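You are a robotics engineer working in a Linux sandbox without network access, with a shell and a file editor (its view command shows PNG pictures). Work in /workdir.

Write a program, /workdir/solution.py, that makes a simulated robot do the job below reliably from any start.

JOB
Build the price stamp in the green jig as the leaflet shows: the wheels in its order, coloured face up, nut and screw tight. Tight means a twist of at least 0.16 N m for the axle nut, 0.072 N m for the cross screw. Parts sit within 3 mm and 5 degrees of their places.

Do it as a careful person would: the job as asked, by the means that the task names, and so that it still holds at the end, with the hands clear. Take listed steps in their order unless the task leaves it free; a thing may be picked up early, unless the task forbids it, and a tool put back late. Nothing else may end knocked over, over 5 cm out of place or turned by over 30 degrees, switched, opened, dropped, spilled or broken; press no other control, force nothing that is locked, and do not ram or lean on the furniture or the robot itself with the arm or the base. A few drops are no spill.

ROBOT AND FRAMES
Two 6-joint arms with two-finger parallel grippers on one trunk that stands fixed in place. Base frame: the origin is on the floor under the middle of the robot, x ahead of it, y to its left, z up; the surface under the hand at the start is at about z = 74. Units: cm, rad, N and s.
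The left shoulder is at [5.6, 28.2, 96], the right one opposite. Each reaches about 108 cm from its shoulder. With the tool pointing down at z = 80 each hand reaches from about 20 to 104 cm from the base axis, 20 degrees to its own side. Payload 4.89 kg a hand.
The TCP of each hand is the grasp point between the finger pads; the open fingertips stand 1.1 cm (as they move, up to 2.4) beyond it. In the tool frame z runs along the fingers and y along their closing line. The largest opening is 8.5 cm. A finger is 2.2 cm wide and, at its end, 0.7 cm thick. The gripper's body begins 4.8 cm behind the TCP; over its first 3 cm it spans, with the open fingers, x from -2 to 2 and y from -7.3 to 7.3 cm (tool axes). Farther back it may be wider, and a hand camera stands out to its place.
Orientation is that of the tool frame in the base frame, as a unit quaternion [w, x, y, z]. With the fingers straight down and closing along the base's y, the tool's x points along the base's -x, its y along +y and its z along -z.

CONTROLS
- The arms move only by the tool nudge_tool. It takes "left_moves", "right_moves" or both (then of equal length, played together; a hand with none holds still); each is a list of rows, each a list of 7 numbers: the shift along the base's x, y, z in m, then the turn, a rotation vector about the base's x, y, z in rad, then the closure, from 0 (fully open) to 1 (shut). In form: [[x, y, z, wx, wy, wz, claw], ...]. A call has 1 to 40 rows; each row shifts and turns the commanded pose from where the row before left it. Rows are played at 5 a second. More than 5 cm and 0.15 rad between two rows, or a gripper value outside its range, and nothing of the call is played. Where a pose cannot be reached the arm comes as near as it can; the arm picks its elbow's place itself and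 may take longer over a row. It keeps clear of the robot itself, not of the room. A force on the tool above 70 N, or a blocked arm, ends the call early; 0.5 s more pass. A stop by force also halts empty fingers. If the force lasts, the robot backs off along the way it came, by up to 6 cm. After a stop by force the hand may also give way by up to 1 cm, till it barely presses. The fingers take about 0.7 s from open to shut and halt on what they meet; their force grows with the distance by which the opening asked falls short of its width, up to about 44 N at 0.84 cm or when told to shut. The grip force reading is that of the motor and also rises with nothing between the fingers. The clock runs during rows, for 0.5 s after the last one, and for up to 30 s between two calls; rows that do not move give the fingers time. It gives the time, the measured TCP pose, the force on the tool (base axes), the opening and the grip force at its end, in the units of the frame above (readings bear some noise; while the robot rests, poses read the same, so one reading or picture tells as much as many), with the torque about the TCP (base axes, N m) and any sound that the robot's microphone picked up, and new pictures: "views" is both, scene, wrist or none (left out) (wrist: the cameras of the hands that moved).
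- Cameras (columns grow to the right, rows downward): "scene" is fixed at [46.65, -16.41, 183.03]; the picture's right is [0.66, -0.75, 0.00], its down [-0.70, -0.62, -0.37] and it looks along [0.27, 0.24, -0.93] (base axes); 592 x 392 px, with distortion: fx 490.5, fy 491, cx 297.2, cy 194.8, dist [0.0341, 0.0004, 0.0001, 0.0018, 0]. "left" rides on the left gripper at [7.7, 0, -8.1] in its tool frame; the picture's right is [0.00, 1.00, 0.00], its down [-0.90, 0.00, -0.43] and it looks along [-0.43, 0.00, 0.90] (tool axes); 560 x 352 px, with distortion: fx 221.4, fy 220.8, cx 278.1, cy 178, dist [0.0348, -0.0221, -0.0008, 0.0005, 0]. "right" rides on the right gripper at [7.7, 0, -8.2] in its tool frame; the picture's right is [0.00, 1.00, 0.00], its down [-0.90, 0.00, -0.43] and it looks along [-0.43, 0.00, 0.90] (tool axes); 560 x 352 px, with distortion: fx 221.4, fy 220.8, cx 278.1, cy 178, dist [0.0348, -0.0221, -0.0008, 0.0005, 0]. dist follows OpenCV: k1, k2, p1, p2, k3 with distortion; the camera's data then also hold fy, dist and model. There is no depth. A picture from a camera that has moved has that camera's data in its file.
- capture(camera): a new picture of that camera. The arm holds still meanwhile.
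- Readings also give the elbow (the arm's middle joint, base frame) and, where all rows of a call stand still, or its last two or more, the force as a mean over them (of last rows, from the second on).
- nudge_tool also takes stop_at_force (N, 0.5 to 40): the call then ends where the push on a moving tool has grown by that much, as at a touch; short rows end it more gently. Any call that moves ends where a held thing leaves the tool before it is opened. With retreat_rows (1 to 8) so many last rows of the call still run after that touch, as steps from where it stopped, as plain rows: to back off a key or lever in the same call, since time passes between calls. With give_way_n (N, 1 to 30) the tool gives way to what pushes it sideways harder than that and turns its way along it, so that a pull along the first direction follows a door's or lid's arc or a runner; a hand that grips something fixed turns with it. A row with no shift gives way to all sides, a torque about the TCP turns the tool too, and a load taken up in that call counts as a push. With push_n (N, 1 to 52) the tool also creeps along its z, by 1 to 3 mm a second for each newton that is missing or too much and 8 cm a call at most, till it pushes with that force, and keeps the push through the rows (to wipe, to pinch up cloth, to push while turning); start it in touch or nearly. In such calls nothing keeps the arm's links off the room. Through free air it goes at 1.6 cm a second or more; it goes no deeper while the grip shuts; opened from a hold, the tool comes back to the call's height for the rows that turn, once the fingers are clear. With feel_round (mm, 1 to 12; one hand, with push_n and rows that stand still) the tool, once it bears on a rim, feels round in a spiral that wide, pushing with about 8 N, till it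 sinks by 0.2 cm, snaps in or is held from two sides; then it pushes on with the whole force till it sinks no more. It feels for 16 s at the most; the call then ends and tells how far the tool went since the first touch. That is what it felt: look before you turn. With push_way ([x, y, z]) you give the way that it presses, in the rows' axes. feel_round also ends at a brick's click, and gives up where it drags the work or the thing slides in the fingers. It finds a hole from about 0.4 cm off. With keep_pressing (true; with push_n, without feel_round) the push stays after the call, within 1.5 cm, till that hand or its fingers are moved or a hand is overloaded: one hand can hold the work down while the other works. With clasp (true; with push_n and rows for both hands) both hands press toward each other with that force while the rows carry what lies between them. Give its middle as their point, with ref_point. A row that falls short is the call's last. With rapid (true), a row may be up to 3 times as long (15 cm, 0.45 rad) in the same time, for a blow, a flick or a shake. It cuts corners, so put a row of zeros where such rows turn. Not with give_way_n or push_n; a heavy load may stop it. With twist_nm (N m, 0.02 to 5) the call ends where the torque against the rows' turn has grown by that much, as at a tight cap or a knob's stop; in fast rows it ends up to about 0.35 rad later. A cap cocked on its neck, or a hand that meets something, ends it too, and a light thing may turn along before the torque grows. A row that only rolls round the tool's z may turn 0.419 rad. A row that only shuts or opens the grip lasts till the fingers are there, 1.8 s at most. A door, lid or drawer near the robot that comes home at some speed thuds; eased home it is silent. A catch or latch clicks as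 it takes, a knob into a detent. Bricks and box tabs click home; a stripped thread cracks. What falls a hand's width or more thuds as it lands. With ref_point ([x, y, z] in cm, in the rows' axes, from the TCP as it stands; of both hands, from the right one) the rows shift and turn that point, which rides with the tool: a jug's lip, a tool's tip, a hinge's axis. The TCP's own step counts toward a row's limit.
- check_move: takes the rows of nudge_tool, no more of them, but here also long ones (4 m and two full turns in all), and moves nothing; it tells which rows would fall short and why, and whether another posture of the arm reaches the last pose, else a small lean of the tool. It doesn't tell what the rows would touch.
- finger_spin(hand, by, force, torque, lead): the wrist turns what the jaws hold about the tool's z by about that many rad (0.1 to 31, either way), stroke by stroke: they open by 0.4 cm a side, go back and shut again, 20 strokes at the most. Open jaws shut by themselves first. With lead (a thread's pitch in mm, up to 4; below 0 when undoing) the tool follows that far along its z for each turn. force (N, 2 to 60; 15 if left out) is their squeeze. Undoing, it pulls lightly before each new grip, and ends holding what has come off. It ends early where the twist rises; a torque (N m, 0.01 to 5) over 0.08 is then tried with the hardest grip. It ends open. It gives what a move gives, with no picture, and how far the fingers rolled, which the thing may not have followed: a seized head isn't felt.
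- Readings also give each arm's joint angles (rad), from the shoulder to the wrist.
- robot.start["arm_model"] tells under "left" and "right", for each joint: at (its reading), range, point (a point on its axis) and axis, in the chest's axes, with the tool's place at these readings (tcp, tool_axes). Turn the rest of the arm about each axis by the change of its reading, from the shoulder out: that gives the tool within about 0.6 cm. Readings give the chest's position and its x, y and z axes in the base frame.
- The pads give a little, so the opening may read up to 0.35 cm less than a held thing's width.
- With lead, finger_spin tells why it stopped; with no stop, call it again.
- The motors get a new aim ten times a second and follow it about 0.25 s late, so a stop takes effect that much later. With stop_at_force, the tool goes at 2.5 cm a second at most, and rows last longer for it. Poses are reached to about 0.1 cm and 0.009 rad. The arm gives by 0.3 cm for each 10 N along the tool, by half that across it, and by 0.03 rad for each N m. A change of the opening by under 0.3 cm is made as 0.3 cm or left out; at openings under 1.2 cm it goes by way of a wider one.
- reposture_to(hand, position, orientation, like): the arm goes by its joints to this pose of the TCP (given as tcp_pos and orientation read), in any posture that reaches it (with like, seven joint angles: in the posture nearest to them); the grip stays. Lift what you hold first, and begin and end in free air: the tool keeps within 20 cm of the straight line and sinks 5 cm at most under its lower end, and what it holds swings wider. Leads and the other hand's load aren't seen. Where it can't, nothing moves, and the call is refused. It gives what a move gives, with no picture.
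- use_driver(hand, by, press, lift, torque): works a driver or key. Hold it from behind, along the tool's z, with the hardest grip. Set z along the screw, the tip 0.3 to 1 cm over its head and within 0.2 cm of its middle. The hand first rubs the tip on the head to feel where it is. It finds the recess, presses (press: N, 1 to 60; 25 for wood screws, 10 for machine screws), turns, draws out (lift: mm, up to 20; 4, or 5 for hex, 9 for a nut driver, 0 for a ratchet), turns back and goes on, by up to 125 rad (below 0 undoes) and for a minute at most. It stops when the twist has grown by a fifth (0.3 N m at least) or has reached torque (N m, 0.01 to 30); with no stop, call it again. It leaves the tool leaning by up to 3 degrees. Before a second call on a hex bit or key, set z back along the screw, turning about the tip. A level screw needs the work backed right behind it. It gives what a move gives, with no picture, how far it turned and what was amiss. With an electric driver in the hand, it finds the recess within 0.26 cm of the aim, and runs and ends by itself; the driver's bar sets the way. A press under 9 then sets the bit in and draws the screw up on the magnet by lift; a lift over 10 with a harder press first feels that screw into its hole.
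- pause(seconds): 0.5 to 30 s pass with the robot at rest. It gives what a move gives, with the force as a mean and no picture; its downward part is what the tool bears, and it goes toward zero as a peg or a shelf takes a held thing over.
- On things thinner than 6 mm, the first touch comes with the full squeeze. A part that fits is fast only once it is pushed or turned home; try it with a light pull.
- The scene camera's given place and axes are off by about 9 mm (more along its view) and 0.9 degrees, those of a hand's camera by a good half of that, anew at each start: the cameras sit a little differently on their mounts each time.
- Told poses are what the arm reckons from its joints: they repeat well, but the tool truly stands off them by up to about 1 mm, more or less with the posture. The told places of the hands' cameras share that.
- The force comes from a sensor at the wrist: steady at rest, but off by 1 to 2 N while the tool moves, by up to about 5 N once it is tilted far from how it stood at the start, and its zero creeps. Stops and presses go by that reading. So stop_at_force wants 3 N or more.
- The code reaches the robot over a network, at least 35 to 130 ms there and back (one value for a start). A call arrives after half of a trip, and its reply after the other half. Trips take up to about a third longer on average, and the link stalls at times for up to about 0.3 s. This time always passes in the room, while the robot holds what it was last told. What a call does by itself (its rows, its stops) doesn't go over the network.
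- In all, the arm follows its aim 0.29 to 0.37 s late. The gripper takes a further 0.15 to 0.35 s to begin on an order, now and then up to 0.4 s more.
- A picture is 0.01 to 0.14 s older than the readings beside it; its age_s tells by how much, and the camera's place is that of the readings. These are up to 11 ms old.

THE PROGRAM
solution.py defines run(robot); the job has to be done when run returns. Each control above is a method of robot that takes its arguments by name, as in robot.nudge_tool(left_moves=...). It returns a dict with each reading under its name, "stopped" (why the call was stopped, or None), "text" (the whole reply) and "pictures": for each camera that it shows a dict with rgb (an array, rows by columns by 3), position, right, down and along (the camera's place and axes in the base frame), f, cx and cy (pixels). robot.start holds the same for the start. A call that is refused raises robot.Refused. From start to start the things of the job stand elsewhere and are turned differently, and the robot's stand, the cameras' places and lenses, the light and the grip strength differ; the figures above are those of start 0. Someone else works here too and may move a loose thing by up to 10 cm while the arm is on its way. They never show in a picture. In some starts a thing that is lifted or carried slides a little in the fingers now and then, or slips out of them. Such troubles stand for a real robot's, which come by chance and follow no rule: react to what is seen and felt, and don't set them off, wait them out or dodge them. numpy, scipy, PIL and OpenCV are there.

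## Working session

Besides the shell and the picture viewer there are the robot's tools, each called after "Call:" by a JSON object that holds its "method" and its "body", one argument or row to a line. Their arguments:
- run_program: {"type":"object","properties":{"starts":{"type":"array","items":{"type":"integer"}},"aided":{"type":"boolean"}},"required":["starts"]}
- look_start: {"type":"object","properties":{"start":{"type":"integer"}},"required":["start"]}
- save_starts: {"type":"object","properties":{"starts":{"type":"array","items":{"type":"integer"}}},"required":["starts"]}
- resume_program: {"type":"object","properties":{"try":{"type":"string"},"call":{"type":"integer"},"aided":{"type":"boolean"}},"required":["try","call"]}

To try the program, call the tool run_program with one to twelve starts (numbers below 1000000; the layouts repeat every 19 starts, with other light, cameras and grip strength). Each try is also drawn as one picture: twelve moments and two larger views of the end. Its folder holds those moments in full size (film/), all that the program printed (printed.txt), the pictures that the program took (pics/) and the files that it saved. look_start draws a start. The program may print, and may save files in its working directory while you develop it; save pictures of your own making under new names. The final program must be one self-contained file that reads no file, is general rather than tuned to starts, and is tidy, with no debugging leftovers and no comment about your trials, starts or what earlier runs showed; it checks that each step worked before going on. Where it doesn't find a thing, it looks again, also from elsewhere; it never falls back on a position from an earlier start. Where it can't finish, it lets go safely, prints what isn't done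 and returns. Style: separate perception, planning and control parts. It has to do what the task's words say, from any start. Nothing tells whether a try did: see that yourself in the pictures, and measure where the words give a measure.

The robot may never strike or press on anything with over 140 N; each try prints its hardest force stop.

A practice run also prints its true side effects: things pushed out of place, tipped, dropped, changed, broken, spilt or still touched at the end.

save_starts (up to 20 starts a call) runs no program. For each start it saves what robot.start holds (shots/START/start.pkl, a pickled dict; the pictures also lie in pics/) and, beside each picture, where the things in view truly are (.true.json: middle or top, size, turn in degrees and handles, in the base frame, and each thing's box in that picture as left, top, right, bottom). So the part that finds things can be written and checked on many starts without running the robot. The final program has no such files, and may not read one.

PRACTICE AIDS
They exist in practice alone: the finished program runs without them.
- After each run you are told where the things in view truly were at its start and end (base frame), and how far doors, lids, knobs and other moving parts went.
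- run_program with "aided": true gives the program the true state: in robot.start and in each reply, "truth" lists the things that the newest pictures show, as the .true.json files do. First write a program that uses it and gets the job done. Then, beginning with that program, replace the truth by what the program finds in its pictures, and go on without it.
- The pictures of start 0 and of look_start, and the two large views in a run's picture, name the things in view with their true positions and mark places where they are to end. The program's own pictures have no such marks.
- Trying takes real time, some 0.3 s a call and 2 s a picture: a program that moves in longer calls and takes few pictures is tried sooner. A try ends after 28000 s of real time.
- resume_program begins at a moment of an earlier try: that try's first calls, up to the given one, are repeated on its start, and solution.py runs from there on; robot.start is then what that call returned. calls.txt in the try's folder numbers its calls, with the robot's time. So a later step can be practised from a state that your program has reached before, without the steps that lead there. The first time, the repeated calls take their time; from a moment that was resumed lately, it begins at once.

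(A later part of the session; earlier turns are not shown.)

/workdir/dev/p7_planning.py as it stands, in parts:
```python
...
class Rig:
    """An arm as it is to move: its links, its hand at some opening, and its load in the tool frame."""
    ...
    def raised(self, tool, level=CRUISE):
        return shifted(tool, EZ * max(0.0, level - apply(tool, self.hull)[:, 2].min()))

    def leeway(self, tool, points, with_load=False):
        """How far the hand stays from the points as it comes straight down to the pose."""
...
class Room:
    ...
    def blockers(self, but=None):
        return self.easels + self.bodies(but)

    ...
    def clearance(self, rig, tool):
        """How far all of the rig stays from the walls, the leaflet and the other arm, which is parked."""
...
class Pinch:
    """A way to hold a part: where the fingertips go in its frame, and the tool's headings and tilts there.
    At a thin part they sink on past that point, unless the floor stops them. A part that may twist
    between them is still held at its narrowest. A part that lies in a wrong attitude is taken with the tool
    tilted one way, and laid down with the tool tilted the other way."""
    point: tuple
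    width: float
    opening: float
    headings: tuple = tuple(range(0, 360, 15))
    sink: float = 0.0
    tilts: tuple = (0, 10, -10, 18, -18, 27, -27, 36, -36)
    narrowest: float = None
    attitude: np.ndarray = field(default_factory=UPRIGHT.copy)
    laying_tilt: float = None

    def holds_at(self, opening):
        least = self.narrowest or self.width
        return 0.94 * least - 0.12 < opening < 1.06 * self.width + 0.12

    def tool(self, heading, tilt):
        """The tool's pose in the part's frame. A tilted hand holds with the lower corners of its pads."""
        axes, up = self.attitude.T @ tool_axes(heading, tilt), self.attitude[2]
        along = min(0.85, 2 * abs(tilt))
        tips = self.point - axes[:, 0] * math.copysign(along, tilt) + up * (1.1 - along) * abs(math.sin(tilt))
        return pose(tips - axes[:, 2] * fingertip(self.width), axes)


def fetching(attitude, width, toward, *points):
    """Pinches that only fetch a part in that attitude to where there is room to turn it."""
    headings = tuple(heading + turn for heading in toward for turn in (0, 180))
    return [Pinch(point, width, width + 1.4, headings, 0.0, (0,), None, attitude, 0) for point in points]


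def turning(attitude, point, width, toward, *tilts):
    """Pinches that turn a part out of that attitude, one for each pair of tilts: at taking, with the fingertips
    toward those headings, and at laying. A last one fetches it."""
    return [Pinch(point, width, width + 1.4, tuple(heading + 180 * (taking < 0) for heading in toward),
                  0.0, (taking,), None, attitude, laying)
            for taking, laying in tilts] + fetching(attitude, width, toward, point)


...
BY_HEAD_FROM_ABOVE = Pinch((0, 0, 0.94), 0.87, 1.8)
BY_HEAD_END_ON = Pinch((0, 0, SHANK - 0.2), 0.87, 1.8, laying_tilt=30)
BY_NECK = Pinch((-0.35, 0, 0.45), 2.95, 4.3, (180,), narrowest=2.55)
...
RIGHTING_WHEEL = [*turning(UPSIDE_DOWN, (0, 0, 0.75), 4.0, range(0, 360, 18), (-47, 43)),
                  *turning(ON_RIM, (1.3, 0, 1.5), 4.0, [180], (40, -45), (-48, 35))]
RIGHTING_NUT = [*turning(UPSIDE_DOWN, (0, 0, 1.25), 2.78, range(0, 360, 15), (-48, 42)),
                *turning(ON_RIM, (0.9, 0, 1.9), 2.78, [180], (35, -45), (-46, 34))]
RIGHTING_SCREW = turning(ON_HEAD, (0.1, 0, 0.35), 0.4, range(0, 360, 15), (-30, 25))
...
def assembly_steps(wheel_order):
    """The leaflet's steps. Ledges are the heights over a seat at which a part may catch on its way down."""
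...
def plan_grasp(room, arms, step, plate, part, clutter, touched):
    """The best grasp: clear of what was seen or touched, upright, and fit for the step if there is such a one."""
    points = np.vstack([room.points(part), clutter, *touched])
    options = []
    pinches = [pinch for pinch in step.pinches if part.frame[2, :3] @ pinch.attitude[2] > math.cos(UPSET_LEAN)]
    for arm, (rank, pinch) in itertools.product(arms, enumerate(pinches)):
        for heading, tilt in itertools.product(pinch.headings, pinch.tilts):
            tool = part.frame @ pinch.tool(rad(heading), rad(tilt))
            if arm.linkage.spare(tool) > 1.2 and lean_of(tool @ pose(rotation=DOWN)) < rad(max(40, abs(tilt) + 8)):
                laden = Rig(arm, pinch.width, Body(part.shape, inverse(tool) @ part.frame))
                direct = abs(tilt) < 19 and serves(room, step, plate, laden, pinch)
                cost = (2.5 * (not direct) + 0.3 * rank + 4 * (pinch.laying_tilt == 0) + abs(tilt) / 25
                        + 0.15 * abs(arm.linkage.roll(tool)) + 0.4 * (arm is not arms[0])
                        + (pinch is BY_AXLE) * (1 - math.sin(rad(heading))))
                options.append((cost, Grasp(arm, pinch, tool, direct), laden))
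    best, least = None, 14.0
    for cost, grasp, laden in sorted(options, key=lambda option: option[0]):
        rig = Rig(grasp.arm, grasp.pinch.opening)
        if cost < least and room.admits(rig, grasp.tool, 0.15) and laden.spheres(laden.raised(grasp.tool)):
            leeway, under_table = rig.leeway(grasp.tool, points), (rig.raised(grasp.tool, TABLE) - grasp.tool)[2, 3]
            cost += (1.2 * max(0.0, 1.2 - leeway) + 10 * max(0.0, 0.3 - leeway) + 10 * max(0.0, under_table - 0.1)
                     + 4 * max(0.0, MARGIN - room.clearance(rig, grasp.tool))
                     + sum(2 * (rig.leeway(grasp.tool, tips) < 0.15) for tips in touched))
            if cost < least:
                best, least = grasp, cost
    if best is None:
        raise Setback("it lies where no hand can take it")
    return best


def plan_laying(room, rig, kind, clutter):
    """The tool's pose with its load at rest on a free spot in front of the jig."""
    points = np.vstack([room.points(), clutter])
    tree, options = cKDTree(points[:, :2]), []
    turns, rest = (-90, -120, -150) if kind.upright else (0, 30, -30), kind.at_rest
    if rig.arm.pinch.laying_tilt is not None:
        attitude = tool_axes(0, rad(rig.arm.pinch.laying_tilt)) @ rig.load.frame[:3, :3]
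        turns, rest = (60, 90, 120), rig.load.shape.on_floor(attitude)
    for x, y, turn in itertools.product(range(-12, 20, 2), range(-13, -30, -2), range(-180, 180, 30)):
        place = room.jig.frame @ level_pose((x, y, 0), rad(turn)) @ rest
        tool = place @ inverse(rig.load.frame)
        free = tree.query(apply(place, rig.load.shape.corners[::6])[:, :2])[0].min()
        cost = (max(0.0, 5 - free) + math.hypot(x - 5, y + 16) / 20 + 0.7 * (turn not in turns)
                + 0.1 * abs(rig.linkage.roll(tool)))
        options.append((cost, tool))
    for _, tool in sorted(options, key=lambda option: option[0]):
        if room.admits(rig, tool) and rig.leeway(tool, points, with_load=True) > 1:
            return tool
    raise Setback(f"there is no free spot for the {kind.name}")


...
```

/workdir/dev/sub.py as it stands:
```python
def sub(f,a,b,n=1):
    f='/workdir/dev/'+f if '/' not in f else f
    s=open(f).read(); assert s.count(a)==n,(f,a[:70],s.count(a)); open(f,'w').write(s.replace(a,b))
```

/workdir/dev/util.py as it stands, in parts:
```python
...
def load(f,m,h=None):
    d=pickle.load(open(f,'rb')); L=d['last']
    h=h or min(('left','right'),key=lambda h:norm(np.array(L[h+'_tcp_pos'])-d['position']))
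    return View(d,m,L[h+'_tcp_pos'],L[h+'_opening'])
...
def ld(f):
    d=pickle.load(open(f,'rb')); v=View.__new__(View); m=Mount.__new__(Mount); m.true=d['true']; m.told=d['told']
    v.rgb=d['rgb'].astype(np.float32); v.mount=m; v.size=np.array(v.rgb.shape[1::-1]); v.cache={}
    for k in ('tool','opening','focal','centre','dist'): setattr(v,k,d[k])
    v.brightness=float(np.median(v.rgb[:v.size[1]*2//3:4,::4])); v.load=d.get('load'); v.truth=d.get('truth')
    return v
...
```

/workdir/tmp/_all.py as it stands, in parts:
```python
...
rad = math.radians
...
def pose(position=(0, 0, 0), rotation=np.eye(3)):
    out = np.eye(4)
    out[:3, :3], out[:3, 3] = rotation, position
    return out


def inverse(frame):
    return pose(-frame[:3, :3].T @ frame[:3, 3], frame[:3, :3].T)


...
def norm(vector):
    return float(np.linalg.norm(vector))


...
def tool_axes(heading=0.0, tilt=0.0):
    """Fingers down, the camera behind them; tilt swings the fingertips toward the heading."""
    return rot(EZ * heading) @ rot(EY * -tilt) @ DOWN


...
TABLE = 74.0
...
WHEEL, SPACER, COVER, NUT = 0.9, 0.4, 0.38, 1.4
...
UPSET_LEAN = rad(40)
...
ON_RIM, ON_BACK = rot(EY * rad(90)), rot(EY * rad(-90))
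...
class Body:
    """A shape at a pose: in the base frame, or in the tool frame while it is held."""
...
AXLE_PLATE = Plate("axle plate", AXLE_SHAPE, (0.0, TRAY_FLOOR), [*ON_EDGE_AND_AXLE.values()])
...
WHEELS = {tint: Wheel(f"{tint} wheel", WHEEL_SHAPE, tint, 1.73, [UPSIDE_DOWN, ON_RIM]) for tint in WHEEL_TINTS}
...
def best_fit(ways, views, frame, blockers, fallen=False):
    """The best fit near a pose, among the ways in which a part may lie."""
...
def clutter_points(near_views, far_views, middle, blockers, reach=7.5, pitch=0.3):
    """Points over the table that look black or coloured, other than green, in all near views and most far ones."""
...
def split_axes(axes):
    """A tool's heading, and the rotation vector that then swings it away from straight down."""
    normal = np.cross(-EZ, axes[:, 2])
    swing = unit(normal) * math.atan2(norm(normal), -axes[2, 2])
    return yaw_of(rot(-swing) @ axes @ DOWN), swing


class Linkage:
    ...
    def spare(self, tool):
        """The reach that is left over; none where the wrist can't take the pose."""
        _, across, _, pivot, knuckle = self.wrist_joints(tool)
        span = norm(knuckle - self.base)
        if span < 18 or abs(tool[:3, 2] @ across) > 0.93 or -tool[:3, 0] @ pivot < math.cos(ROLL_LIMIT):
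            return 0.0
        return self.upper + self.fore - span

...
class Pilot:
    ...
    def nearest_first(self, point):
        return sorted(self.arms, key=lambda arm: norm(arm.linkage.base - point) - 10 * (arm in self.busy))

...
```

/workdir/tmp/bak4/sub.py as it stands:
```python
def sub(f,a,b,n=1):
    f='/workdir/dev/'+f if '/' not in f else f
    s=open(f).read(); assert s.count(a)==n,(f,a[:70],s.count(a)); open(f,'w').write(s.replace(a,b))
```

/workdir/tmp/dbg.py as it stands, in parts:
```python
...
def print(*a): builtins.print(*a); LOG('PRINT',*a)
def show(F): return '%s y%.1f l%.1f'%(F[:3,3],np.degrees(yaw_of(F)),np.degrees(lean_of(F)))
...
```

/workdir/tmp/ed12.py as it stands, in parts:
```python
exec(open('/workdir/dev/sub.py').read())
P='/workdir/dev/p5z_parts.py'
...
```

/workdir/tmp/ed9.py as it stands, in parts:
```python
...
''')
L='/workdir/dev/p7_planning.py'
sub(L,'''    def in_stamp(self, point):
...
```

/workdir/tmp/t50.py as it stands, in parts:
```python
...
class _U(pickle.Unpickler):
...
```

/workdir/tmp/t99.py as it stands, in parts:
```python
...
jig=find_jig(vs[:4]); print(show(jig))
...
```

```bash
cd /workdir; cat dev/p5z_parts.py
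```

```text
# ======================================================================================
# Perception: the loose parts
# ======================================================================================

class Kind:
    """A kind of part: its model, how it may lie, and how it shows in pictures."""
    floors = (0.0, TRAY_FLOOR)
    at_rest, anchor = np.eye(4), np.zeros(3)
    spread = (0.5, 0.5, 0.5, 0, 0, 0.2)
    reach, distance, least_support = 0.8, 22.0, 0.55
    measures = (shift_scores,)
    cue = None  # a tint that shows however the part lies
    upright = None  # for a thing that lies but is used standing: its standing model, in its lying frame

    def __init__(self, name, shape, upsets=()):
        self.name, self.shape = name, shape
        self.upset = Upset(self, upsets) if upsets else None

    def sightings(self, view, blockers):
        """Scored rough poses of the anchor of what might be such a part."""
        raise NotImplementedError

    def seed(self, frame):
        return level_pose((*apply(frame, self.anchor)[:2], TABLE + self.floors[0]), yaw_of(frame))

    def rests(self, seed):
        """The poses worth trying for a rough one."""
        return [stepped(seed, [0, 0, 0, 0, 0, turn]) for turn in (-0.1, 0, 0.1)]

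    def floors_at(self, views, seed, blockers):
        """The heights over the table on which the part may rest there, other than the jig and the stamp."""
        return self.floors

    def likeness(self, views, frame, blockers):
        """How well the colours suit the part, from 0 to 1."""
        return 1.0

    def upset_likeness(self, views, frame, blockers):
        """The same for any attitude."""
        return self.likeness(views, frame, blockers)

    def refit(self, views, frame, blockers, spread=None):
        body = fit(views, self.shape, frame, spread or self.spread, blockers=blockers)
        body.support *= self.likeness(views, body.frame, blockers) * has_room(body, blockers)
        return body

    def guesses(self, views, seed, floors, blockers):
        """The best few poses near a rough one, on floors that lie close above each other."""
        frames = [shifted(frame, EZ * (floors[0] - self.floors[0])) for frame in self.rests(seed)]
        shifts = shift_grid(self.reach, self.reach / 4, np.subtract(floors, floors[0]))
        return best_guesses(views, self.shape, frames, shifts, 2, blockers, measures=self.measures)

    def examine(self, views, seed, blockers):
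        """The part's best fit near a rough pose; its support tells whether it is there."""
        levels = (self.floors_at(views, seed, blockers), *shelves_at(seed[:3, 3], blockers))
        return strongest_fit(self.refit(views, guess, blockers)
                             for floors in levels for guess in self.guesses(views, seed, floors, blockers))

    def propped(self, views, part, blockers):
        """The fit of a fallen part, which may have come to lean on something."""
        pivot, tilts = part.middle * (1, 1, 0) + EZ * part.points[:, 2].min(), np.radians((-20, -10, 0, 10, 20))
        frames = [pose(pivot, rot((x, y, 0))) @ shifted(part.frame, -pivot) for x in tilts for y in tilts]
        guesses = best_guesses(views, self.shape, frames, shift_grid(0.8, 0.2, np.arange(-0.6, 1.3, 0.3)), 3, blockers)
        leaning = strongest_fit(self.refit(views, guess, blockers, Upset.spread) for guess in guesses)
        return leaning if leaning.support > part.support + 0.1 else part

    def grounded(self, views, frame, blockers):
        """The fit with the part on the nearest of its floors, unless it clearly lies on something else."""
        floors = np.hstack([self.floors, *shelves_at(frame[:3, 3], blockers)])
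        gap = min((TABLE + floor - frame[2, 3] for floor in floors), key=abs)
        if abs(gap) > 0.3:
            return self.refit(views, frame, blockers)
        return self.refit(views, shifted(frame, EZ * gap), blockers, (0.5, 0.5, 0, 0, 0, 0.2))

    def still_at(self, view, part, blockers):
        """Whether a later view shows the part where it was found."""
        again = fit([view], part.shape, part.frame, (0.1, 0.1, 0.02, 0, 0, 0.02), blockers=blockers)
        return again.support > 0.35 and norm(again.middle - part.middle) < 0.35


class Upset(Kind):
    """A kind of part as it lies when a fall has left it in a wrong attitude."""
    spread = (0.5, 0.5, 0.5, 0.15, 0.15, 0.15)

    def __init__(self, kind, attitudes):
        super().__init__(kind.name, kind.shape)
        self.likeness, self.reach, self.measures, self.cue = kind.upset_likeness, kind.reach, kind.measures, kind.cue
        self.anchor = kind.anchor if kind.anchor.any() else Body(kind.shape, np.eye(4)).middle
        self.lies = [shifted(lie, apply(lie, self.anchor) * (-1, -1, 0)) for lie in map(kind.shape.on_floor, attitudes)]

    @staticmethod
    def turned_round(lie, place):
        return [level_pose((*place[:2], TABLE), turn) @ lie for turn in np.radians(np.arange(0, 360, 10))]

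    def sightings(self, view, blockers):
        """Its outline is tried in every pose all over the middle of the picture."""
        seen, shifts = [], shift_grid(4.8, 0.4)
        for tile in shift_grid(9.6, 9.6) + view.on_plane(view.centre, TABLE):
            scores = np.max([shift_scores(view, self.shape, frame, shifts, all_but_jig(blockers), 1.6)
                             for lie in self.lies for frame in self.turned_round(lie, tile)], 0)
            peaks = (scores >= ndimage.maximum_filter(scores.reshape(25, 25), 7).ravel()) & (scores > 0.2)
            seen += [(score * self.tinge(view, tile + shift), pose(tile + shift))
                     for score, shift in zip(scores[peaks], shifts[peaks])]
        return seen

    def tinge(self, view, place):
        """A weight for a sighting, by how much of the part's colour shows round it."""
        rgb = sample(view.rgb, view.project(place + shift_grid(2.0, 0.25, (1.5,))))
        return min(1.0, 0.4 + 8 * tinted(rgb, self.cue).mean()) if self.cue else 1.0

    def guesses(self, views, seed, floors, blockers):
        shifts, guesses = shift_grid(self.reach, self.reach / 4, np.subtract(floors, floors[0])), []
        for lie in self.lies:
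            frames = self.turned_round(shifted(lie, EZ * floors[0]), seed[:3, 3])
            guesses += best_guesses(views, self.shape, frames, shifts, 3, blockers, measures=self.measures)
        return guesses

    def grounded(self, views, frame, blockers):
        return self.refit(views, frame, blockers)


def colours_at(views, points, blockers):
    """The colours that the views show at the points, and how bright these are for their pictures."""
    found = [sample(view.rgb, view.project(points))[in_sight(view, points, blockers)] for view in views]
    return np.vstack(found), np.concatenate([rgb.max(1) / view.brightness for rgb, view in zip(found, views)])


def all_but_jig(blockers):
    """Coloured parts can be made out even where they lie on the jig."""
    return [body for body in blockers if body.shape is not JIG_SHAPE]


def shelves_at(place, blockers):
    """For the jig and each part at that place, or just beside it: the heights of its flat tops over the table."""
    shelves = []
    for body in blockers:
        x, y, _ = apply(inverse(body.frame), place)
        if body.shape in SHELVES and lean_of(body.frame) < 0.05 and body.shape.solids[0].depth((x, y, 0.2)) > -1.2:
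            shelves.append([body.frame[2, 3] + top - TABLE for top in SHELVES[body.shape]])
    return shelves


def has_room(part, blockers):
    """Whether a fit lies neither under the table nor inside another thing."""
    return (part.points[:, 2].min() > TABLE - 0.8
            and all(body.shape.depth(apply(inverse(body.frame), part.middle)) < 0.1 for body in blockers))


def mean_or_zero(values):
    return float(np.mean(values)) if len(values) else 0.0


class Plate(Kind):
    """A bare metal part, known by its outline alone."""
    least_support = 0.68

    def __init__(self, name, shape, floors, upsets=()):
        super().__init__(name, shape, upsets)
        self.floors = floors

    def sightings(self, view, blockers):
        plan = Plan(view, TABLE + self.floors[0] + PLATE, 0.28, blockers)
        return [(score, shifted(frame, -EZ * PLATE))
                for score, frame in plan.outlines(self.shape, PLATE, 0.2, np.radians(np.arange(0, 360, 7.5)))]

    def likeness(self, views, frame, blockers):
        """The jig's empty pocket has the same outline, but is green."""
        rgb, _ = colours_at(views, apply(frame, at_height(circle(1) * (3, 1) + (2.3, 0), PLATE)), blockers)
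        return min(1.0, 1.5 - 1.5 * mean_or_zero(tinted(rgb, "green")))

    def upset_likeness(self, views, frame, blockers):
        rgb, _ = colours_at(views, apply(frame, np.linspace(0, AXLE, 18)[:, None] * EZ), blockers)
        return mean_or_zero(to_hsv(rgb)[1] < 0.22)


class Disc(Kind):
    """A round part with a face of one colour."""

    def __init__(self, name, shape, tint, radius, upsets=()):
        self.tint, self.radius, self.height = tint, radius, shape.corners[:, 2].max()
        self.cue = self.cue or tint
        super().__init__(name, shape, upsets)

    def match(self, rgb, brightness):
        return tinted(rgb, self.tint) * (np.clip(5 * (brightness - 0.7), 0, 1) if self.tint == "red" else 1)

    def sightings(self, view, blockers):
        plan = Plan(view, TABLE + self.floors[0] + self.height, 0.2, all_but_jig(blockers))
        match = self.match(plan.rgb, plan.rgb.max(2) / view.brightness)
        seen = plan.patches(match, lambda x, y: np.hypot(x, y) - self.radius, self.radius, 0.3)
        return [(score, shifted(frame, -EZ * self.height)) for score, frame in seen]

    def rests(self, seed):
        return [stepped(seed, [0, 0, 0, 0, 0, turn]) for turn in (0, 0.2, 0.4)]

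    def face_and_ground(self, views, frame, blockers):
        """The colours on a ring on the face, and on one round the part."""
        return [colours_at(views, apply(frame, at_height(circle(radius), z)), blockers)
                for radius, z in ((self.radius / 2 + 0.25, self.height), (self.radius + 0.8, self.height / 2))]

    def likeness(self, views, frame, blockers):
        face, ground = (mean_or_zero(self.match(*colours)) for colours in self.face_and_ground(views, frame, blockers))
        return float(np.clip(1.4 * (face - ground), 0, 1))

    def match_side(self, rgb, is_face):
        return tinted(rgb, self.tint)

    def upset_likeness(self, views, frame, blockers):
        shares, weights = [0.0], [1e-6]
        for view in views:
            facing = unit(apply(inverse(frame), view.eye))[2]
            ring = at_height(circle(self.radius / 2 + 0.25), self.height * (facing > 0))
            rgb, _ = colours_at([view], apply(frame, ring), blockers)
            if len(rgb):
                shares.append(np.mean(self.match_side(rgb, facing > 0)))
                weights.append(facing ** 2)
        return min(1.0, 1.4 * np.average(shares, weights=weights))


class Wheel(Disc):
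    """Only its face has its colour; its back is grey, and its rim is dark red."""
    cue = "maroon"

    def match_side(self, rgb, is_face):
        return tinted(rgb, self.tint) if is_face else to_hsv(rgb)[1] < 0.22

    def upset_likeness(self, views, frame, blockers):
        rim, _ = colours_at(views, apply(frame, at_height(circle(1.9), WHEEL / 2)), blockers)
        return super().upset_likeness(views, frame, blockers) * min(1.0, 1.7 * mean_or_zero(tinted(rim, self.cue)))


class Spacer(Disc):
    """A white ring, brighter than all round it."""
    floors = (PEG_TOP, TRAY_FLOOR, 0.0)

    def match(self, rgb, brightness):
        return np.clip(4 * (brightness - 1.05), 0, 1) * (to_hsv(rgb)[1] < 0.2)

    def likeness(self, views, frame, blockers):
        shares = []
        for view in views:
            face, ground = self.face_and_ground([view], frame, blockers)
            if len(face[1]) and len(ground[1]):
                darker = np.mean(ground[1] < 0.92 * np.median(face[1]))
                shares.append(min(1.0, 1.3 * np.mean(self.match(*face))) * min(1.0, 1.1 * darker) ** 2)
        return mean_or_zero(shares)


class HandleBlock(Kind):
    """The block rests on its edge and its knob, or flat where something props the knob."""
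    at_rest = pose((0, 0, 0.49), ON_KNOB)
    spread = (0.5, 0.5, 0.5, 0.05, 0.15, 0.15)
    floors, cue = (0.0,), "maroon"
    reach, anchor = 1.2, np.array([5.6, 0, 3.08])

    @staticmethod
    def match(rgb, brightness):
        return tinted(rgb, "maroon") * np.clip(5 * (1.25 - brightness), 0, 1)

    def sightings(self, view, blockers):
        plan = Plan(view, TABLE + 2.0, 0.3, all_but_jig(blockers))
        match = self.match(plan.rgb, plan.rgb.max(2) / view.brightness)
        return plan.patches(match, lambda x, y: 1.3 * (np.hypot(x / 2.2, y / 1.3) - 1), 3.0, 0.35,
                            np.radians(np.arange(0, 180, 15)))

    def rests(self, seed):
        frames = []
        for turn, lean in itertools.product(range(0, 360, 12), (6, 17)):
            axes = seed[:3, :3] @ rot(EZ * rad(turn)) @ rot(EY * rad(lean))
            frames.append(pose((*(seed[:3, 3] - axes @ self.anchor)[:2], TABLE + 1.6 * math.sin(rad(lean))), axes))
        return frames

    def likeness(self, views, frame, blockers):
        knob = apply(frame, shift_grid(0.6, 0.3) + self.anchor + (0.6, 0, 0))
        maroon = min(1.0, 1.5 * mean_or_zero(self.match(*colours_at(views, knob, blockers))))
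        return maroon * (1 - 0.25 * self.reversal(views, frame, blockers))

    @staticmethod
    def reversal(views, frame, blockers):
        """How clearly the ends are swapped, from 0 to 1: the top has one hole, and the bottom has two."""
        signs = []
        for view, (z, outward) in itertools.product(views, ((BLOCK, 1), (0.0, -1))):
            spots = apply(frame, shift_grid(0.2, 0.1) + np.array([(x, 0, z) for x in (0, -0.8, 0.8)])[:, None])
            facing = outward * unit(view.eye - spots[0, 0]) @ frame[:3, 2]
            if facing > 0.3 and in_sight(view, spots[:, 0], blockers).all():
                middle, *sides = np.log(sample(view.rgb, view.project(spots)).mean(2).min(1) + 10)
                signs.append(outward * (middle - max(sides)))
        return float(np.clip(5 * mean_or_zero(signs), 0, 1))

    def grounded(self, views, frame, blockers):
        return self.refit(views, frame, blockers)


class Screw(Kind):
    """The screw lies on its head's rim and its tip, a small grey speck on a plain ground."""
    reach, distance, least_support = 0.6, 17.5, 0.45
    measures = (shift_scores, detail_scores)
    upright = Body(SCREW_SHAPE, SCREW_AT_REST)

    def sightings(self, view, blockers):
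        plan = Plan(bleached(view), TABLE + 0.55, 0.12, blockers)
        smooth = cv2.GaussianBlur(plan.rgb, (0, 0), 1.0)
        shade = np.log(smooth.mean(2) + 10)
        rods = [np.uint8((abs(y) < 0.07) & (abs(x) < 1.6))
                for x, y in (plan.cells(1.6, yaw) for yaw in np.radians(np.arange(0, 180, 15)))]
        # Whatever a rod longer than the screw fits into is ground, rim or tool.
        floor = np.max([cv2.morphologyEx(shade, cv2.MORPH_OPEN, rod) for rod in rods], 0)
        ceiling = np.min([cv2.morphologyEx(shade, cv2.MORPH_CLOSE, rod) for rod in rods], 0)
        match = np.where(coloured(smooth, 2), 0, np.minimum(ceiling - floor, 0.3))
        near_colour = cv2.GaussianBlur(np.float32(coloured(smooth, 2)), (0, 0), 4)
        seen = plan.patches(match * (1 - near_colour) ** 4, lambda x, y: np.hypot(x, y) - 0.8, 0.8, 0.03)
        return [(score, shifted(frame, -EZ * 0.55)) for score, frame in seen]

    def rests(self, seed):
        return [level_pose((*seed[:2, 3], TABLE), turn) for turn in np.radians(np.arange(0, 360, 15))]

    def floors_at(self, views, seed, blockers):
        """It is too small to tell its height by, but a tray's floor is greener than the table."""
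        rgb, _ = colours_at(views, apply(seed, at_height(circle(1.4), 0)), blockers)
        pale = np.log(rgb[to_hsv(rgb)[1] < 0.25] + 5)
        if len(pale) < 8:
            return super().floors_at(views, seed, blockers)
        return (TRAY_FLOOR,) if np.median(pale @ (-0.5, 1, -0.5)) > 0.032 else (0.0,)

    def guesses(self, views, seed, floors, blockers):
        return super().guesses(list(map(bleached, views)), seed, floors, blockers)

    @staticmethod
    def glint(view, frame):
        """How much the brightest speck on the head stands out."""
        rgb = sample(view.rgb, view.project(apply(frame, shift_grid(1.2, 0.06) + (0.65, 0, 0.6)))).reshape(41, 41, 3)
        fine, coarse = (cv2.GaussianBlur(np.log(rgb.mean(2) + 10), (0, 0), blur) for blur in (1.1, 3.7))
        return np.where(coloured(cv2.GaussianBlur(rgb, (0, 0), 1.3), 2), 0, fine - coarse)[14:27, 14:27].max()

    def likeness(self, views, frame, blockers):
        """Bare steel with a glint on its head, and nothing but evenly shaded ground or wood close round it."""
        oval = circle(1.0) * (1.45, 1.0)
        around = apply(frame, at_height(oval, 0.33))
        along = apply(frame @ SCREW_AT_REST, np.outer(np.linspace(0.2, SCREW - 0.1, 9), EZ))
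        shares = []
        for view in views:
            rgb, (steel, body) = sample(view.rgb, view.project(around)), colours_at([view], along, blockers)
            ground = in_sight(view, around, blockers) & (to_hsv(rgb)[1] < 0.22)
            if ground.sum() > 8 and len(body):
                shade, slope = np.log(rgb[ground].max(1) + 10), at_height(oval[ground], 1)
                plain = np.mean(abs(slope @ np.linalg.lstsq(slope, shade, rcond=None)[0] - shade) < 0.18)
                bare = np.mean((to_hsv(steel)[1] < 0.2) & (steel.max(1) > 0.3 * np.exp(np.median(shade))))
                shares.append(plain ** 3 * bare * min(1.0, self.glint(view, frame) / 0.25))
        return min(1.0, 1.15 * mean_or_zero(shares))

    def upset_likeness(self, views, frame, blockers):
        steel, _ = colours_at(views, Body(self.shape, frame).points[::4], blockers)
        covered = np.mean([detail_scores(view, self.shape, frame, np.zeros((1, 3)), blockers) for view in views])
        return mean_or_zero(to_hsv(steel)[1] < 0.2) * min(1.0, 1.3 * covered)

    @staticmethod
    def is_bolt(frame, blockers):
        """Whether the head is just one of the jig's own bolts."""
        heads = [apply(inverse(body.frame) @ frame, (0.7, 0, 0))[:2] for body in blockers if body.shape is JIG_SHAPE]
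        return any(norm(head - bolt) < 0.6 for head in heads for bolt in JIG_BOLTS)

    def refit(self, views, frame, blockers, spread=None):
        """Its edges are too faint to pull on, so the best pose close by is searched for."""
        views = list(map(bleached, views))
        turns = [stepped(frame, [0, 0, 0, 0, 0, turn]) for turn in (-0.14, -0.07, 0, 0.07, 0.14)]
        frame = best_guesses(views, self.shape, turns, shift_grid(0.16, 0.04), 1, blockers, measures=self.measures)[0]
        body = fit(views, self.shape, frame, (0,) * 6, blockers=blockers, reaches=(1.5,))
        covered = np.mean([detail_scores(view, self.shape, frame, np.zeros((1, 3)), blockers) for view in views])
        likeness = 0.0 if self.is_bolt(frame, blockers) else self.likeness(views, frame, blockers)
        body.support = (body.support + covered) / 2 * likeness * has_room(body, blockers)
        return body

    def propped(self, views, part, blockers):
        return part

    def still_at(self, view, part, blockers):
        return super().still_at(view, part, blockers) or self.refit([view], part.frame, blockers).support > 0.35


class Screwdriver(Kind):
    """A stubby driver whose black handle has a red neck and a red end."""
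    spread = (0.5, 0.5, 0.3, 0, 0.03, 0.15)
    reach, distance, least_support = 1.2, 24.0, 0.5
    anchor = np.array([2.0, 0, 1.6])
    upright = Body(DRIVER_SHAPE, DRIVER_AT_REST)

    def sightings(self, view, blockers):
        plan = Plan(view, TABLE + 2.4, 0.3, all_but_jig(blockers))
        red, black = tinted(plan.rgb, "red"), np.clip(4 - 5 * plan.rgb.max(2) / view.brightness, 0, 1)
        both = np.minimum(*(cv2.blur(np.float32(match), (21, 21)) for match in (red, black * (1 - red)))) > 0.04
        return plan.patches(np.maximum(red, black) * both, lambda x, y: np.maximum(abs(x) - 2.4, abs(y) - 1.6),
                            3.0, 0.35, np.radians(np.arange(0, 180, 15)))

    def rests(self, seed):
        return [level_pose((*seed[:2, 3], TABLE), yaw_of(seed) + turn) @ pose((-self.anchor[0], 0, 0))
                for turn in np.radians(np.arange(0, 360, 12))]

    def likeness(self, views, frame, blockers):
        (neck, _), (_, grip) = (colours_at(views, apply(frame, shift_grid(0.3, 0.15) + (x, 0, z)), blockers)
                                for x, z in ((0.0, 2.65), (2.2, 3.3)))
        return min(1.0, 1.5 * mean_or_zero(tinted(neck, "red")), 1.5 * mean_or_zero(grip < 0.8))


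AXLE_PLATE = Plate("axle plate", AXLE_SHAPE, (0.0, TRAY_FLOOR), [*ON_EDGE_AND_AXLE.values()])
HANDLE_BLOCK = HandleBlock("handle block", BLOCK_SHAPE, [*ON_SIDE.values(), ON_KNOB @ UPSIDE_DOWN, ON_BACK])
WHEELS = {tint: Wheel(f"{tint} wheel", WHEEL_SHAPE, tint, 1.73, [UPSIDE_DOWN, ON_RIM]) for tint in WHEEL_TINTS}
SPACER_RING = Spacer("spacer", SPACER_SHAPE, None, 1.3)
COVER_PLATE = Plate("cover plate", COVER_SHAPE, (PEG_TOP, TRAY_FLOOR, 0.0))
AXLE_NUT = Disc("axle nut", NUT_SHAPE, "brass", 1.4, [UPSIDE_DOWN, ON_RIM])
CROSS_SCREW = Screw("cross screw", LYING_SCREW_SHAPE, [ON_HEAD])
SCREWDRIVER = Screwdriver("screwdriver", LYING_DRIVER_SHAPE)


def confirmed(sightings):
    """The sightings, each with the scores of the best others at its place added."""
    scores = np.array([score for score, _ in sightings])
    places = np.array([frame[:2, 3] for _, frame in sightings])
    return [(score + np.sort(scores[np.linalg.norm(places - frame[:2, 3], axis=1) < 0.9])[-4:].sum(), frame)
            for score, frame in sightings]


def candidates(kind, views, blockers, within, count=12, fall=None):
    """Fits at the places within the work area where the views suggest such a part, the likeliest first.
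    One that has fallen from a pose is also sought straight below that, and on the jig."""
    masks, seeds = (blockers, []) if fall is None else (all_but_jig(blockers), [kind.seed(fall)])
    seen = [(score, frame) for view in views for score, frame in kind.sightings(view, masks) if within(frame[:3, 3])]
    bodies = []
    for seed in seeds + strongest(confirmed(seen), count):
        spots = seed[:3, 3] + np.outer([0, *(max(tops) + 0.2 for tops in shelves_at(seed[:3, 3], blockers))], EZ)
        showing = [view for view in views if in_sight(view, spots, blockers).any()]
        nearest = sorted(showing, key=lambda view: norm(view.eye - seed[:3, 3]))[:3]
        if nearest:
            bodies.append(kind.examine(nearest, seed, blockers))
    return sorted(bodies, key=lambda body: -body.support)


def best_fit(ways, views, frame, blockers, fallen=False):
    """The best fit near a pose, among the ways in which a part may lie."""
    fits = []
    for way in ways:
        part = way.grounded(views, way.examine(views, way.seed(frame), blockers).frame, blockers)
        fits.append(way.propped(views, part, blockers) if fallen and 0.3 < part.support < 0.8 else part)
    return strongest_fit(fits)


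def refit_held(view, load):
    """The held part's pose in the tool frame; it may have slid or swung between the pads."""
    if load.shape in (SCREW_SHAPE, LYING_SCREW_SHAPE):
        slides = np.array([(x, y, 0) for x in np.arange(-0.6, 0.62, 0.04) for y in np.arange(-0.12, 0.14, 0.04)])
        guess = best_guesses([view], load.shape, [view.tool @ load.frame], slides @ view.tool[:3, :3].T)[0]
        seen = fit([view], load.shape, inverse(view.tool) @ guess, (0.05, 0.05, 0, 0, 0, 0), held=True,
                   reaches=(1.5,) * 3)
        if load.shape is LYING_SCREW_SHAPE:
            # With its head toward the camera, this picture is no surer than those before the pick.
            seen.frame = (seen.frame + load.frame) / 2
        return seen
    steady = fit([view], load.shape, load.frame, (0.2, 0.2, 0.01, 0.01, 0.01, 0.03), held=True)
    if steady.support > 0.58:
        return steady
    pads = pose((0, 0, fingertip(view.opening) - 0.4))
    swung = [view.tool @ stepped(pads, [0, 0, 0, 0, angle, 0]) @ inverse(pads) @ load.frame
             for angle in np.radians(np.arange(-24, 25, 6))]
    slides = np.array([(x, 0, z) for x in np.arange(-0.9, 1, 0.15) for z in np.arange(-0.3, 1.3, 0.15)])
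    guesses = best_guesses([view], load.shape, swung, slides @ view.tool[:3, :3].T, 2)
    spread = (0.2, 0.2, 0.2, 0.08, 0.08, 0.05)
    free = strongest_fit(fit([view], load.shape, inverse(view.tool) @ guess, spread, held=True) for guess in guesses)
    between_pads = free.points[:, 2].min() < fingertip(view.opening) - 0.1
    return free if between_pads and free.support > steady.support + 0.1 else steady


def refit_placed(views, part, rise, blockers):
    """The pose of a part that was let go; it may have caught up to that far above its place, and lean."""
    spread = (0.2, 0.2, 0.2, 0.03, 0.03, 0.1)
    placed = fit(views, part.shape, part.frame, spread, blockers=blockers)
    if placed.support > 0.8:
        return placed
    frames = [stepped(part.frame, [0, 0, 0, x, y, 0]) for x in (-0.12, -0.06, 0, 0.06, 0.12) for y in (-0.06, 0, 0.06)]
    guesses = best_guesses(views, part.shape, frames, shift_grid(0.4, 0.2, np.arange(0, rise + 0.3, 0.2)), 3, blockers)
    caught = strongest_fit(fit(views, part.shape, guess, spread, blockers=blockers) for guess in guesses)
    return caught if caught.support > placed.support + 0.05 else placed


def felt_tray_under(part, touched):
    """Whether the fingertips have twice met a tray's floor beside a part that was thought to lie on the table."""
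    felt = [tips[:, 2].min() - part.points[:, 2].min() for tips in touched[-2:]]
    return len(felt) == 2 and all(abs(height - TRAY_FLOOR) < 0.15 for height in felt)


def clutter_points(near_views, far_views, middle, blockers, reach=7.5, pitch=0.3):
    """Points over the table that look black or coloured, other than green, in all near views and most far ones."""
    points = shift_grid(reach, pitch, np.arange(0.6, 4.1, 1.3 * pitch)) + (*middle[:2], TABLE)
    hits, misses = np.zeros((2, len(points)))
    for view, weight in [*((view, 9) for view in near_views), *((view, 1) for view in far_views)]:
        if "solid" not in view.cache:
            hue, saturation, value = to_hsv(cv2.GaussianBlur(view.rgb, (0, 0), 0.7))
            solid = np.where(saturation * value / (value + 6) > 0.23, hue_miss(hue, "green") > 35,
                             value < 0.33 * view.brightness)
            view.cache["solid"] = np.float32(solid)
        shown = in_sight(view, view.eye + 3 * (points - view.eye), blockers)
        solid = sample(view.cache["solid"], view.project(points)) > 0.3
        hits, misses = hits + (shown & solid), misses + weight * (shown & ~solid)
        points, hits, misses = (values[misses < 3] for values in (points, hits, misses))
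        if not len(points):
            break
    return points[(hits >= 2) & (hits > 3 * misses)]
```

```bash
cd /workdir; export OMP_NUM_THREADS=1 OPENBLAS_NUM_THREADS=1; grep -n "laying_tilt" dev/p*.py; python3 - <<'E'
exec(open('/workdir/dev/sub.py').read())
f='p7_planning.py'
sub(f,"    laying_tilt: float = None\n","    laying_tilts: tuple = ()\n")
sub(f,'''    headings = tuple(heading + turn for heading in toward for turn in (0, 180))
    return [Pinch(point, width, width + 1.4, headings, 0.0, (0,), None, attitude, 0) for point in points]
''','''    headings, tilts = tuple(heading + turn for heading in toward for turn in (0, 180)), (0, 18, -18, 34, -34)
    return [Pinch(point, width, width + 1.4, headings, 0.0, tilts, None, attitude, tilts) for point in points]
''')
sub(f,"0.0, (taking,), None, attitude, laying)","0.0, (taking,), None, attitude, (laying,))")
sub(f,"laying_tilt=30)","laying_tilts=(30,))")
sub(f,"4 * (pinch.laying_tilt == 0)","4 * (pinch.laying_tilts == pinch.tilts)")
sub(f,'''    if rig.arm.pinch.laying_tilt is not None:
        attitude = tool_axes(0, rad(rig.arm.pinch.laying_tilt)) @ rig.load.frame[:3, :3]
''','''    if rig.arm.pinch.laying_tilts:
        attitudes = (tool_axes(0, rad(tilt)) @ rig.load.frame[:3, :3] for tilt in rig.arm.pinch.laying_tilts)
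        attitude = max(attitudes, key=lambda axes: axes[2] @ rig.arm.pinch.attitude[2])
''')
sub(f,'''                  *turning(ON_RIM, (1.3, 0, 1.5), 4.0, [180], (40, -45), (-48, 35))]''',
'''                  *turning(ON_RIM, (1.3, 0, 1.5), 4.0, [180], (40, -45), (-48, 35)),
                  *fetching(ON_RIM, WHEEL, [90], (0.3, 0, WHEEL / 2), (-0.7, 0, WHEEL / 2))]''')
sub(f,'''                *turning(ON_RIM, (0.9, 0, 1.9), 2.78, [180], (35, -45), (-46, 34))]''',
'''                *turning(ON_RIM, (0.9, 0, 1.9), 2.78, [180], (35, -45), (-46, 34)),
                *fetching(ON_RIM, NUT, [90], (0.3, 0, NUT / 2))]''')
E
(sed -n 1,9p tmp/t50.py; cat <<'E'
def showt(T): h,s=split_axes(T[:3,:3]); return '%s h%.0f t%.0f'%(T[:3,3],np.degrees(h),np.degrees(norm(s)))
import time
def case(R,ns,kind,p,verbose=False):
    run='/workdir/runs/'+R
    ck=[f for f in sorted(glob.glob(run+'/ck*.pkl')) if int(f[-8:-4])<=ns[0]][-1]
    b=_U(open(ck,'rb')).load()
    for v in b.scout.survey_views: v.rgb=v.rgb.astype(np.float32)
    step=next(s for s in assembly_steps(['red','blue','blue','yellow','yellow']) if s.kind is kind)
    b.room.strays.pop(kind,None); bl=b.room.blockers()
    vs=[ld(run+'/w%04d.pkl'%k) for k in ns]
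    part=best_fit([kind,kind.upset] if kind.upset else [kind],vs,pose((*p,TABLE)) @ pose(-kind.anchor),bl,True)
    clutter=clutter_points(vs,b.scout.survey_views,part.middle,[*b.room.easels,part])
    print('==',R,kind.name,show(part.frame),part.frame[:3,2],'%.2f'%part.support,'jig',b.room.jig.frame[:2,3],'easel',b.room.easels[0].frame[:2,3],len(clutter))
    b.room.parked={}
    t=time.time()
    try:
        g=plan_grasp(b.room,b.pilot.nearest_first(part.middle),step,b.plate,part,clutter,[])
        print('  grasp',g.arm.hand,showt(g.tool),g.pinch.width,g.pinch.point,'%.1fs'%(time.time()-t))
        g.arm.pinch=g.pinch
        rig=Rig(g.arm,g.pinch.width,Body(part.shape,inverse(g.tool)@part.frame))
        T=plan_laying(b.room,rig,kind,np.zeros((0,3))); print('  lay',showt(T),show(T@rig.load.frame),(T@rig.load.frame)[:3,2])
    except Setback as e:
        print('  ',e); verbose=True
    if verbose:
        points=np.vstack([b.room.points(part),clutter])
        for pinch in step.pinches:
            if part.frame[2,:3]@pinch.attitude[2]<math.cos(UPSET_LEAN): continue
            for h,t in itertools.product(pinch.headings[::max(1,len(pinch.headings)//4)],pinch.tilts):
                tool=part.frame@pinch.tool(rad(h),rad(t)); rig=None; s=''
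                for arm in b.arms:
                    rig=Rig(arm,pinch.opening); s+=' %s spare %.1f cl %.1f'%(arm.hand[0],arm.linkage.spare(tool),b.room.clearance(rig,tool))
                print('    ',pinch.point,h,t,showt(tool),s,'lee %.2f'%rig.leeway(tool,points),'under %.2f'%(rig.raised(tool,TABLE)-tool)[2,3])
    return b,part,vs
if __name__=='__main__':
    case('049_start14',(280,282,284,286),WHEELS['red'],(77.8,8.7))
    case('049_start15',(523,525,527,529),WHEELS['blue'],(73.8,14.8))
    case('049_start3',(260,262,265,267),WHEELS['red'],(83.8,6.7))
    case('049_start12',(246,248,250,252),AXLE_PLATE,(86.6,1.2))
    case('049_start4',(227,229,232,234),AXLE_PLATE,(86.4,-7.1))
E
) > tmp/t101.py; python3 tmp/t101.py
```

```text
dev/p7_planning.py:175:    laying_tilt: float = None
dev/p7_planning.py:218:BY_HEAD_END_ON = Pinch((0, 0, SHANK - 0.2), 0.87, 1.8, laying_tilt=30)
dev/p7_planning.py:351:                cost = (2.5 * (not direct) + 0.3 * rank + 4 * (pinch.laying_tilt == 0) + abs(tilt) / 25
dev/p7_planning.py:375:    if rig.arm.pinch.laying_tilt is not None:
dev/p7_planning.py:376:        attitude = tool_axes(0, rad(rig.arm.pinch.laying_tilt)) @ rig.load.frame[:3, :3]
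== 049_start14 red wheel [77.729  8.322 75.881] yaw -4.82 lean 89.56 [0.12  0.993 0.008] 0.70 jig [79.786  3.47 ] easel [92.93 -7.79] 1030
  grasp left [77.136  8.823 78.935] h-7 t12 0.9 (-0.7, 0, 0.45) 0.7s
  lay [62.789 -2.538 79.082] h-30 t0 [62.564 -2.928 75.963] yaw 133.63 lean 90.00 [0.5   0.866 0.   ]
== 049_start15 blue wheel [73.645 14.389 75.907] yaw -13.96 lean 90.03 [ 0.24   0.971 -0.001] 0.74 jig [74.769  8.557] easel [88.578  5.24 ] 470
  grasp left [72.835 15.054 79.113] h-14 t1 0.9 (-0.7, 0, 0.45) 0.5s
  lay [57.901  2.476 79.303] h-30 t18 [57.546  2.161 75.963] yaw 120.90 lean 90.00 [0.5   0.866 0.   ]
== 049_start3 red wheel [83.777  6.262 75.926] yaw -177.69 lean 90.10 [-0.005  1.    -0.002] 0.60 jig [69.739  8.481] easel [85.412 -3.886] 2
  grasp left [83.787  6.718 79.269] h0 t15 0.9 (-0.7, 0, 0.45) 0.2s
  lay [52.601  2.581 79.302] h-30 t18 [52.505  2.116 75.961] yaw 142.37 lean 90.00 [0.501 0.865 0.   ]
== 049_start12 axle plate [85.57   1.152 74.   ] yaw -3.31 lean 0.00 [-0.  0.  1.] 0.15 jig [79.783  8.542] easel [95.689  2.411] 0
  grasp left [85.593  1.224 82.372] h72 t10 0.8 (0, 0, 5.8) 0.2s
  lay [64.86   4.509 82.38 ] h-15 t10 [64.786  4.529 74.009] yaw -89.95 lean 0.00 [ 0. -0.  1.]
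== 049_start4 axle plate [89.619 -2.253 75.569] yaw -168.88 lean 98.28 [ 0.192 -0.971 -0.144] 0.42 jig [74.906  8.469] easel [90.223  2.173] 166
   it lies where no hand can take it
     (0, 0.55, 5.6) 90 -40 [90.844 -8.535 76.764] h-79 t41  l spare -18.7 cl -inf r spare 3.1 cl -4.2 lee 2.41 under 0.00
     (0, 0.55, 5.6) -90 38 [90.828 -8.453 76.789] h101 t39  l spare -18.0 cl -inf r spare 3.1 cl -4.0 lee 2.46 under 0.00
     (0, 0.55, 5.6) -90 0 [90.671 -7.647 76.635] h101 t1  l spare -5.7 cl -inf r spare 1.4 cl -2.2 lee 3.21 under 0.00
     (0, 0.55, 5.6) -90 18 [90.699 -7.797 76.855] h101 t19  l spare -11.3 cl -inf r spare 2.6 cl -2.5 lee 3.02 under 0.00
     (0, 0.55, 5.6) -90 -18 [90.641 -7.504 76.859] h101 t17  l spare -0.8 cl -inf r spare -0.3 cl -inf lee 3.41 under 0.00
     (0, 0.55, 5.6) -90 34 [90.795 -8.285 76.828] h101 t35  l spare -16.6 cl -inf r spare 3.1 cl -3.7 lee 2.59 under 0.00
     (0, 0.55, 5.6) -90 -34 [90.545 -7.015 76.846] h101 t33  l spare 2.9 cl -1.8 r spare -2.3 cl -inf lee 3.46 under 0.00
     (0, 0.55, 5.6) 90 0 [90.671 -7.647 76.635] h-79 t1  l spare -5.7 cl -inf r spare 1.4 cl -2.2 lee 3.21 under 0.00
     (0, 0.55, 5.6) 90 18 [90.641 -7.504 76.859] h-79 t17  l spare -0.8 cl -inf r spare -0.3 cl -inf lee 3.41 under 0.00
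     (0, 0.55, 5.6) 90 -18 [90.699 -7.797 76.855] h-79 t19  l spare -11.3 cl -inf r spare 2.6 cl -2.5 lee 3.02 under 0.00
     (0, 0.55, 5.6) 90 34 [90.545 -7.015 76.846] h-79 t33  l spare 2.9 cl -1.8 r spare -2.3 cl -inf lee 3.46 under 0.00
     (0, 0.55, 5.6) 90 -34 [90.795 -8.285 76.828] h-79 t35  l spare -16.6 cl -inf r spare 3.1 cl -3.7 lee 2.59 under 0.00
     (0, 0.4, 2.5) 90 0 [90.079 -4.659 77.23 ] h-79 t1  l spare -3.8 cl -inf r spare 0.8 cl -1.4 lee 3.47 under 0.00
     (0, 0.4, 2.5) 90 18 [90.049 -4.516 77.454] h-79 t17  l spare 1.0 cl -1.3 r spare -1.2 cl -inf lee 3.56 under 0.00
     (0, 0.4, 2.5) 90 -18 [90.106 -4.809 77.45 ] h-79 t19  l spare -9.1 cl -inf r spare 2.2 cl -1.7 lee 2.92 under 0.00
     (0, 0.4, 2.5) 90 34 [89.953 -4.027 77.441] h-79 t33  l spare 4.7 cl -1.2 r spare -3.4 cl -inf lee 3.68 under 0.00
     (0, 0.4, 2.5) 90 -34 [90.203 -5.297 77.423] h-79 t35  l spare -14.4 cl -inf r spare 2.9 cl -2.8 lee 2.41 under 0.00
     (0, 0.4, 2.5) 270 0 [90.079 -4.659 77.23 ] h101 t1  l spare -3.8 cl -inf r spare 0.8 cl -1.4 lee 3.47 under 0.00
     (0, 0.4, 2.5) 270 18 [90.106 -4.809 77.45 ] h101 t19  l spare -9.1 cl -inf r spare 2.2 cl -1.7 lee 2.92 under 0.00
     (0, 0.4, 2.5) 270 -18 [90.049 -4.516 77.454] h101 t17  l spare 1.0 cl -1.3 r spare -1.2 cl -inf lee 3.56 under 0.00
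     (0, 0.4, 2.5) 270 34 [90.203 -5.297 77.423] h101 t35  l spare -14.4 cl -inf r spare 2.9 cl -2.8 lee 2.41 under 0.00
     (0, 0.4, 2.5) 270 -34 [89.953 -4.027 77.441] h101 t33  l spare 4.7 cl -1.2 r spare -3.4 cl -inf lee 3.68 under 0.00
     (0, 0.4, 7.4) 90 0 [91.019 -9.416 76.524] h-79 t1  l spare -7.0 cl -inf r spare 1.8 cl -2.5 lee 3.17 under 0.00
     (0, 0.4, 7.4) 90 18 [90.989 -9.273 76.748] h-79 t17  l spare -2.0 cl -inf r spare 0.2 cl -inf lee 3.15 under 0.00
     (0, 0.4, 7.4) 90 -18 [91.047 -9.566 76.744] h-79 t19  l spare -12.6 cl -inf r spare 2.8 cl -2.9 lee 3.26 under 0.00
     (0, 0.4, 7.4) 90 34 [90.894 -8.784 76.735] h-79 t33  l spare 1.8 cl -2.1 r spare -1.7 cl -inf lee 3.13 under 0.00
     (0, 0.4, 7.4) 90 -34 [ 91.143 -10.054  76.717] h-79 t35  l spare -18.0 cl -inf r spare 3.1 cl -4.1 lee 2.91 under 0.00
     (0, 0.4, 7.4) 270 0 [91.019 -9.416 76.524] h101 t1  l spare -7.0 cl -inf r spare 1.8 cl -2.5 lee 3.17 under 0.00
     (0, 0.4, 7.4) 270 18 [91.047 -9.566 76.744] h101 t19  l spare -12.6 cl -inf r spare 2.8 cl -2.9 lee 3.26 under 0.00
     (0, 0.4, 7.4) 270 -18 [90.989 -9.273 76.748] h101 t17  l spare -2.0 cl -inf r spare 0.2 cl -inf lee 3.15 under 0.00
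     (0, 0.4, 7.4) 270 34 [ 91.143 -10.054  76.717] h101 t35  l spare -18.0 cl -inf r spare 3.1 cl -4.1 lee 2.91 under 0.00
     (0, 0.4, 7.4) 270 -34 [90.894 -8.784 76.735] h101 t33  l spare 1.8 cl -2.1 r spare -1.7 cl -inf lee 3.13 under 0.00
```

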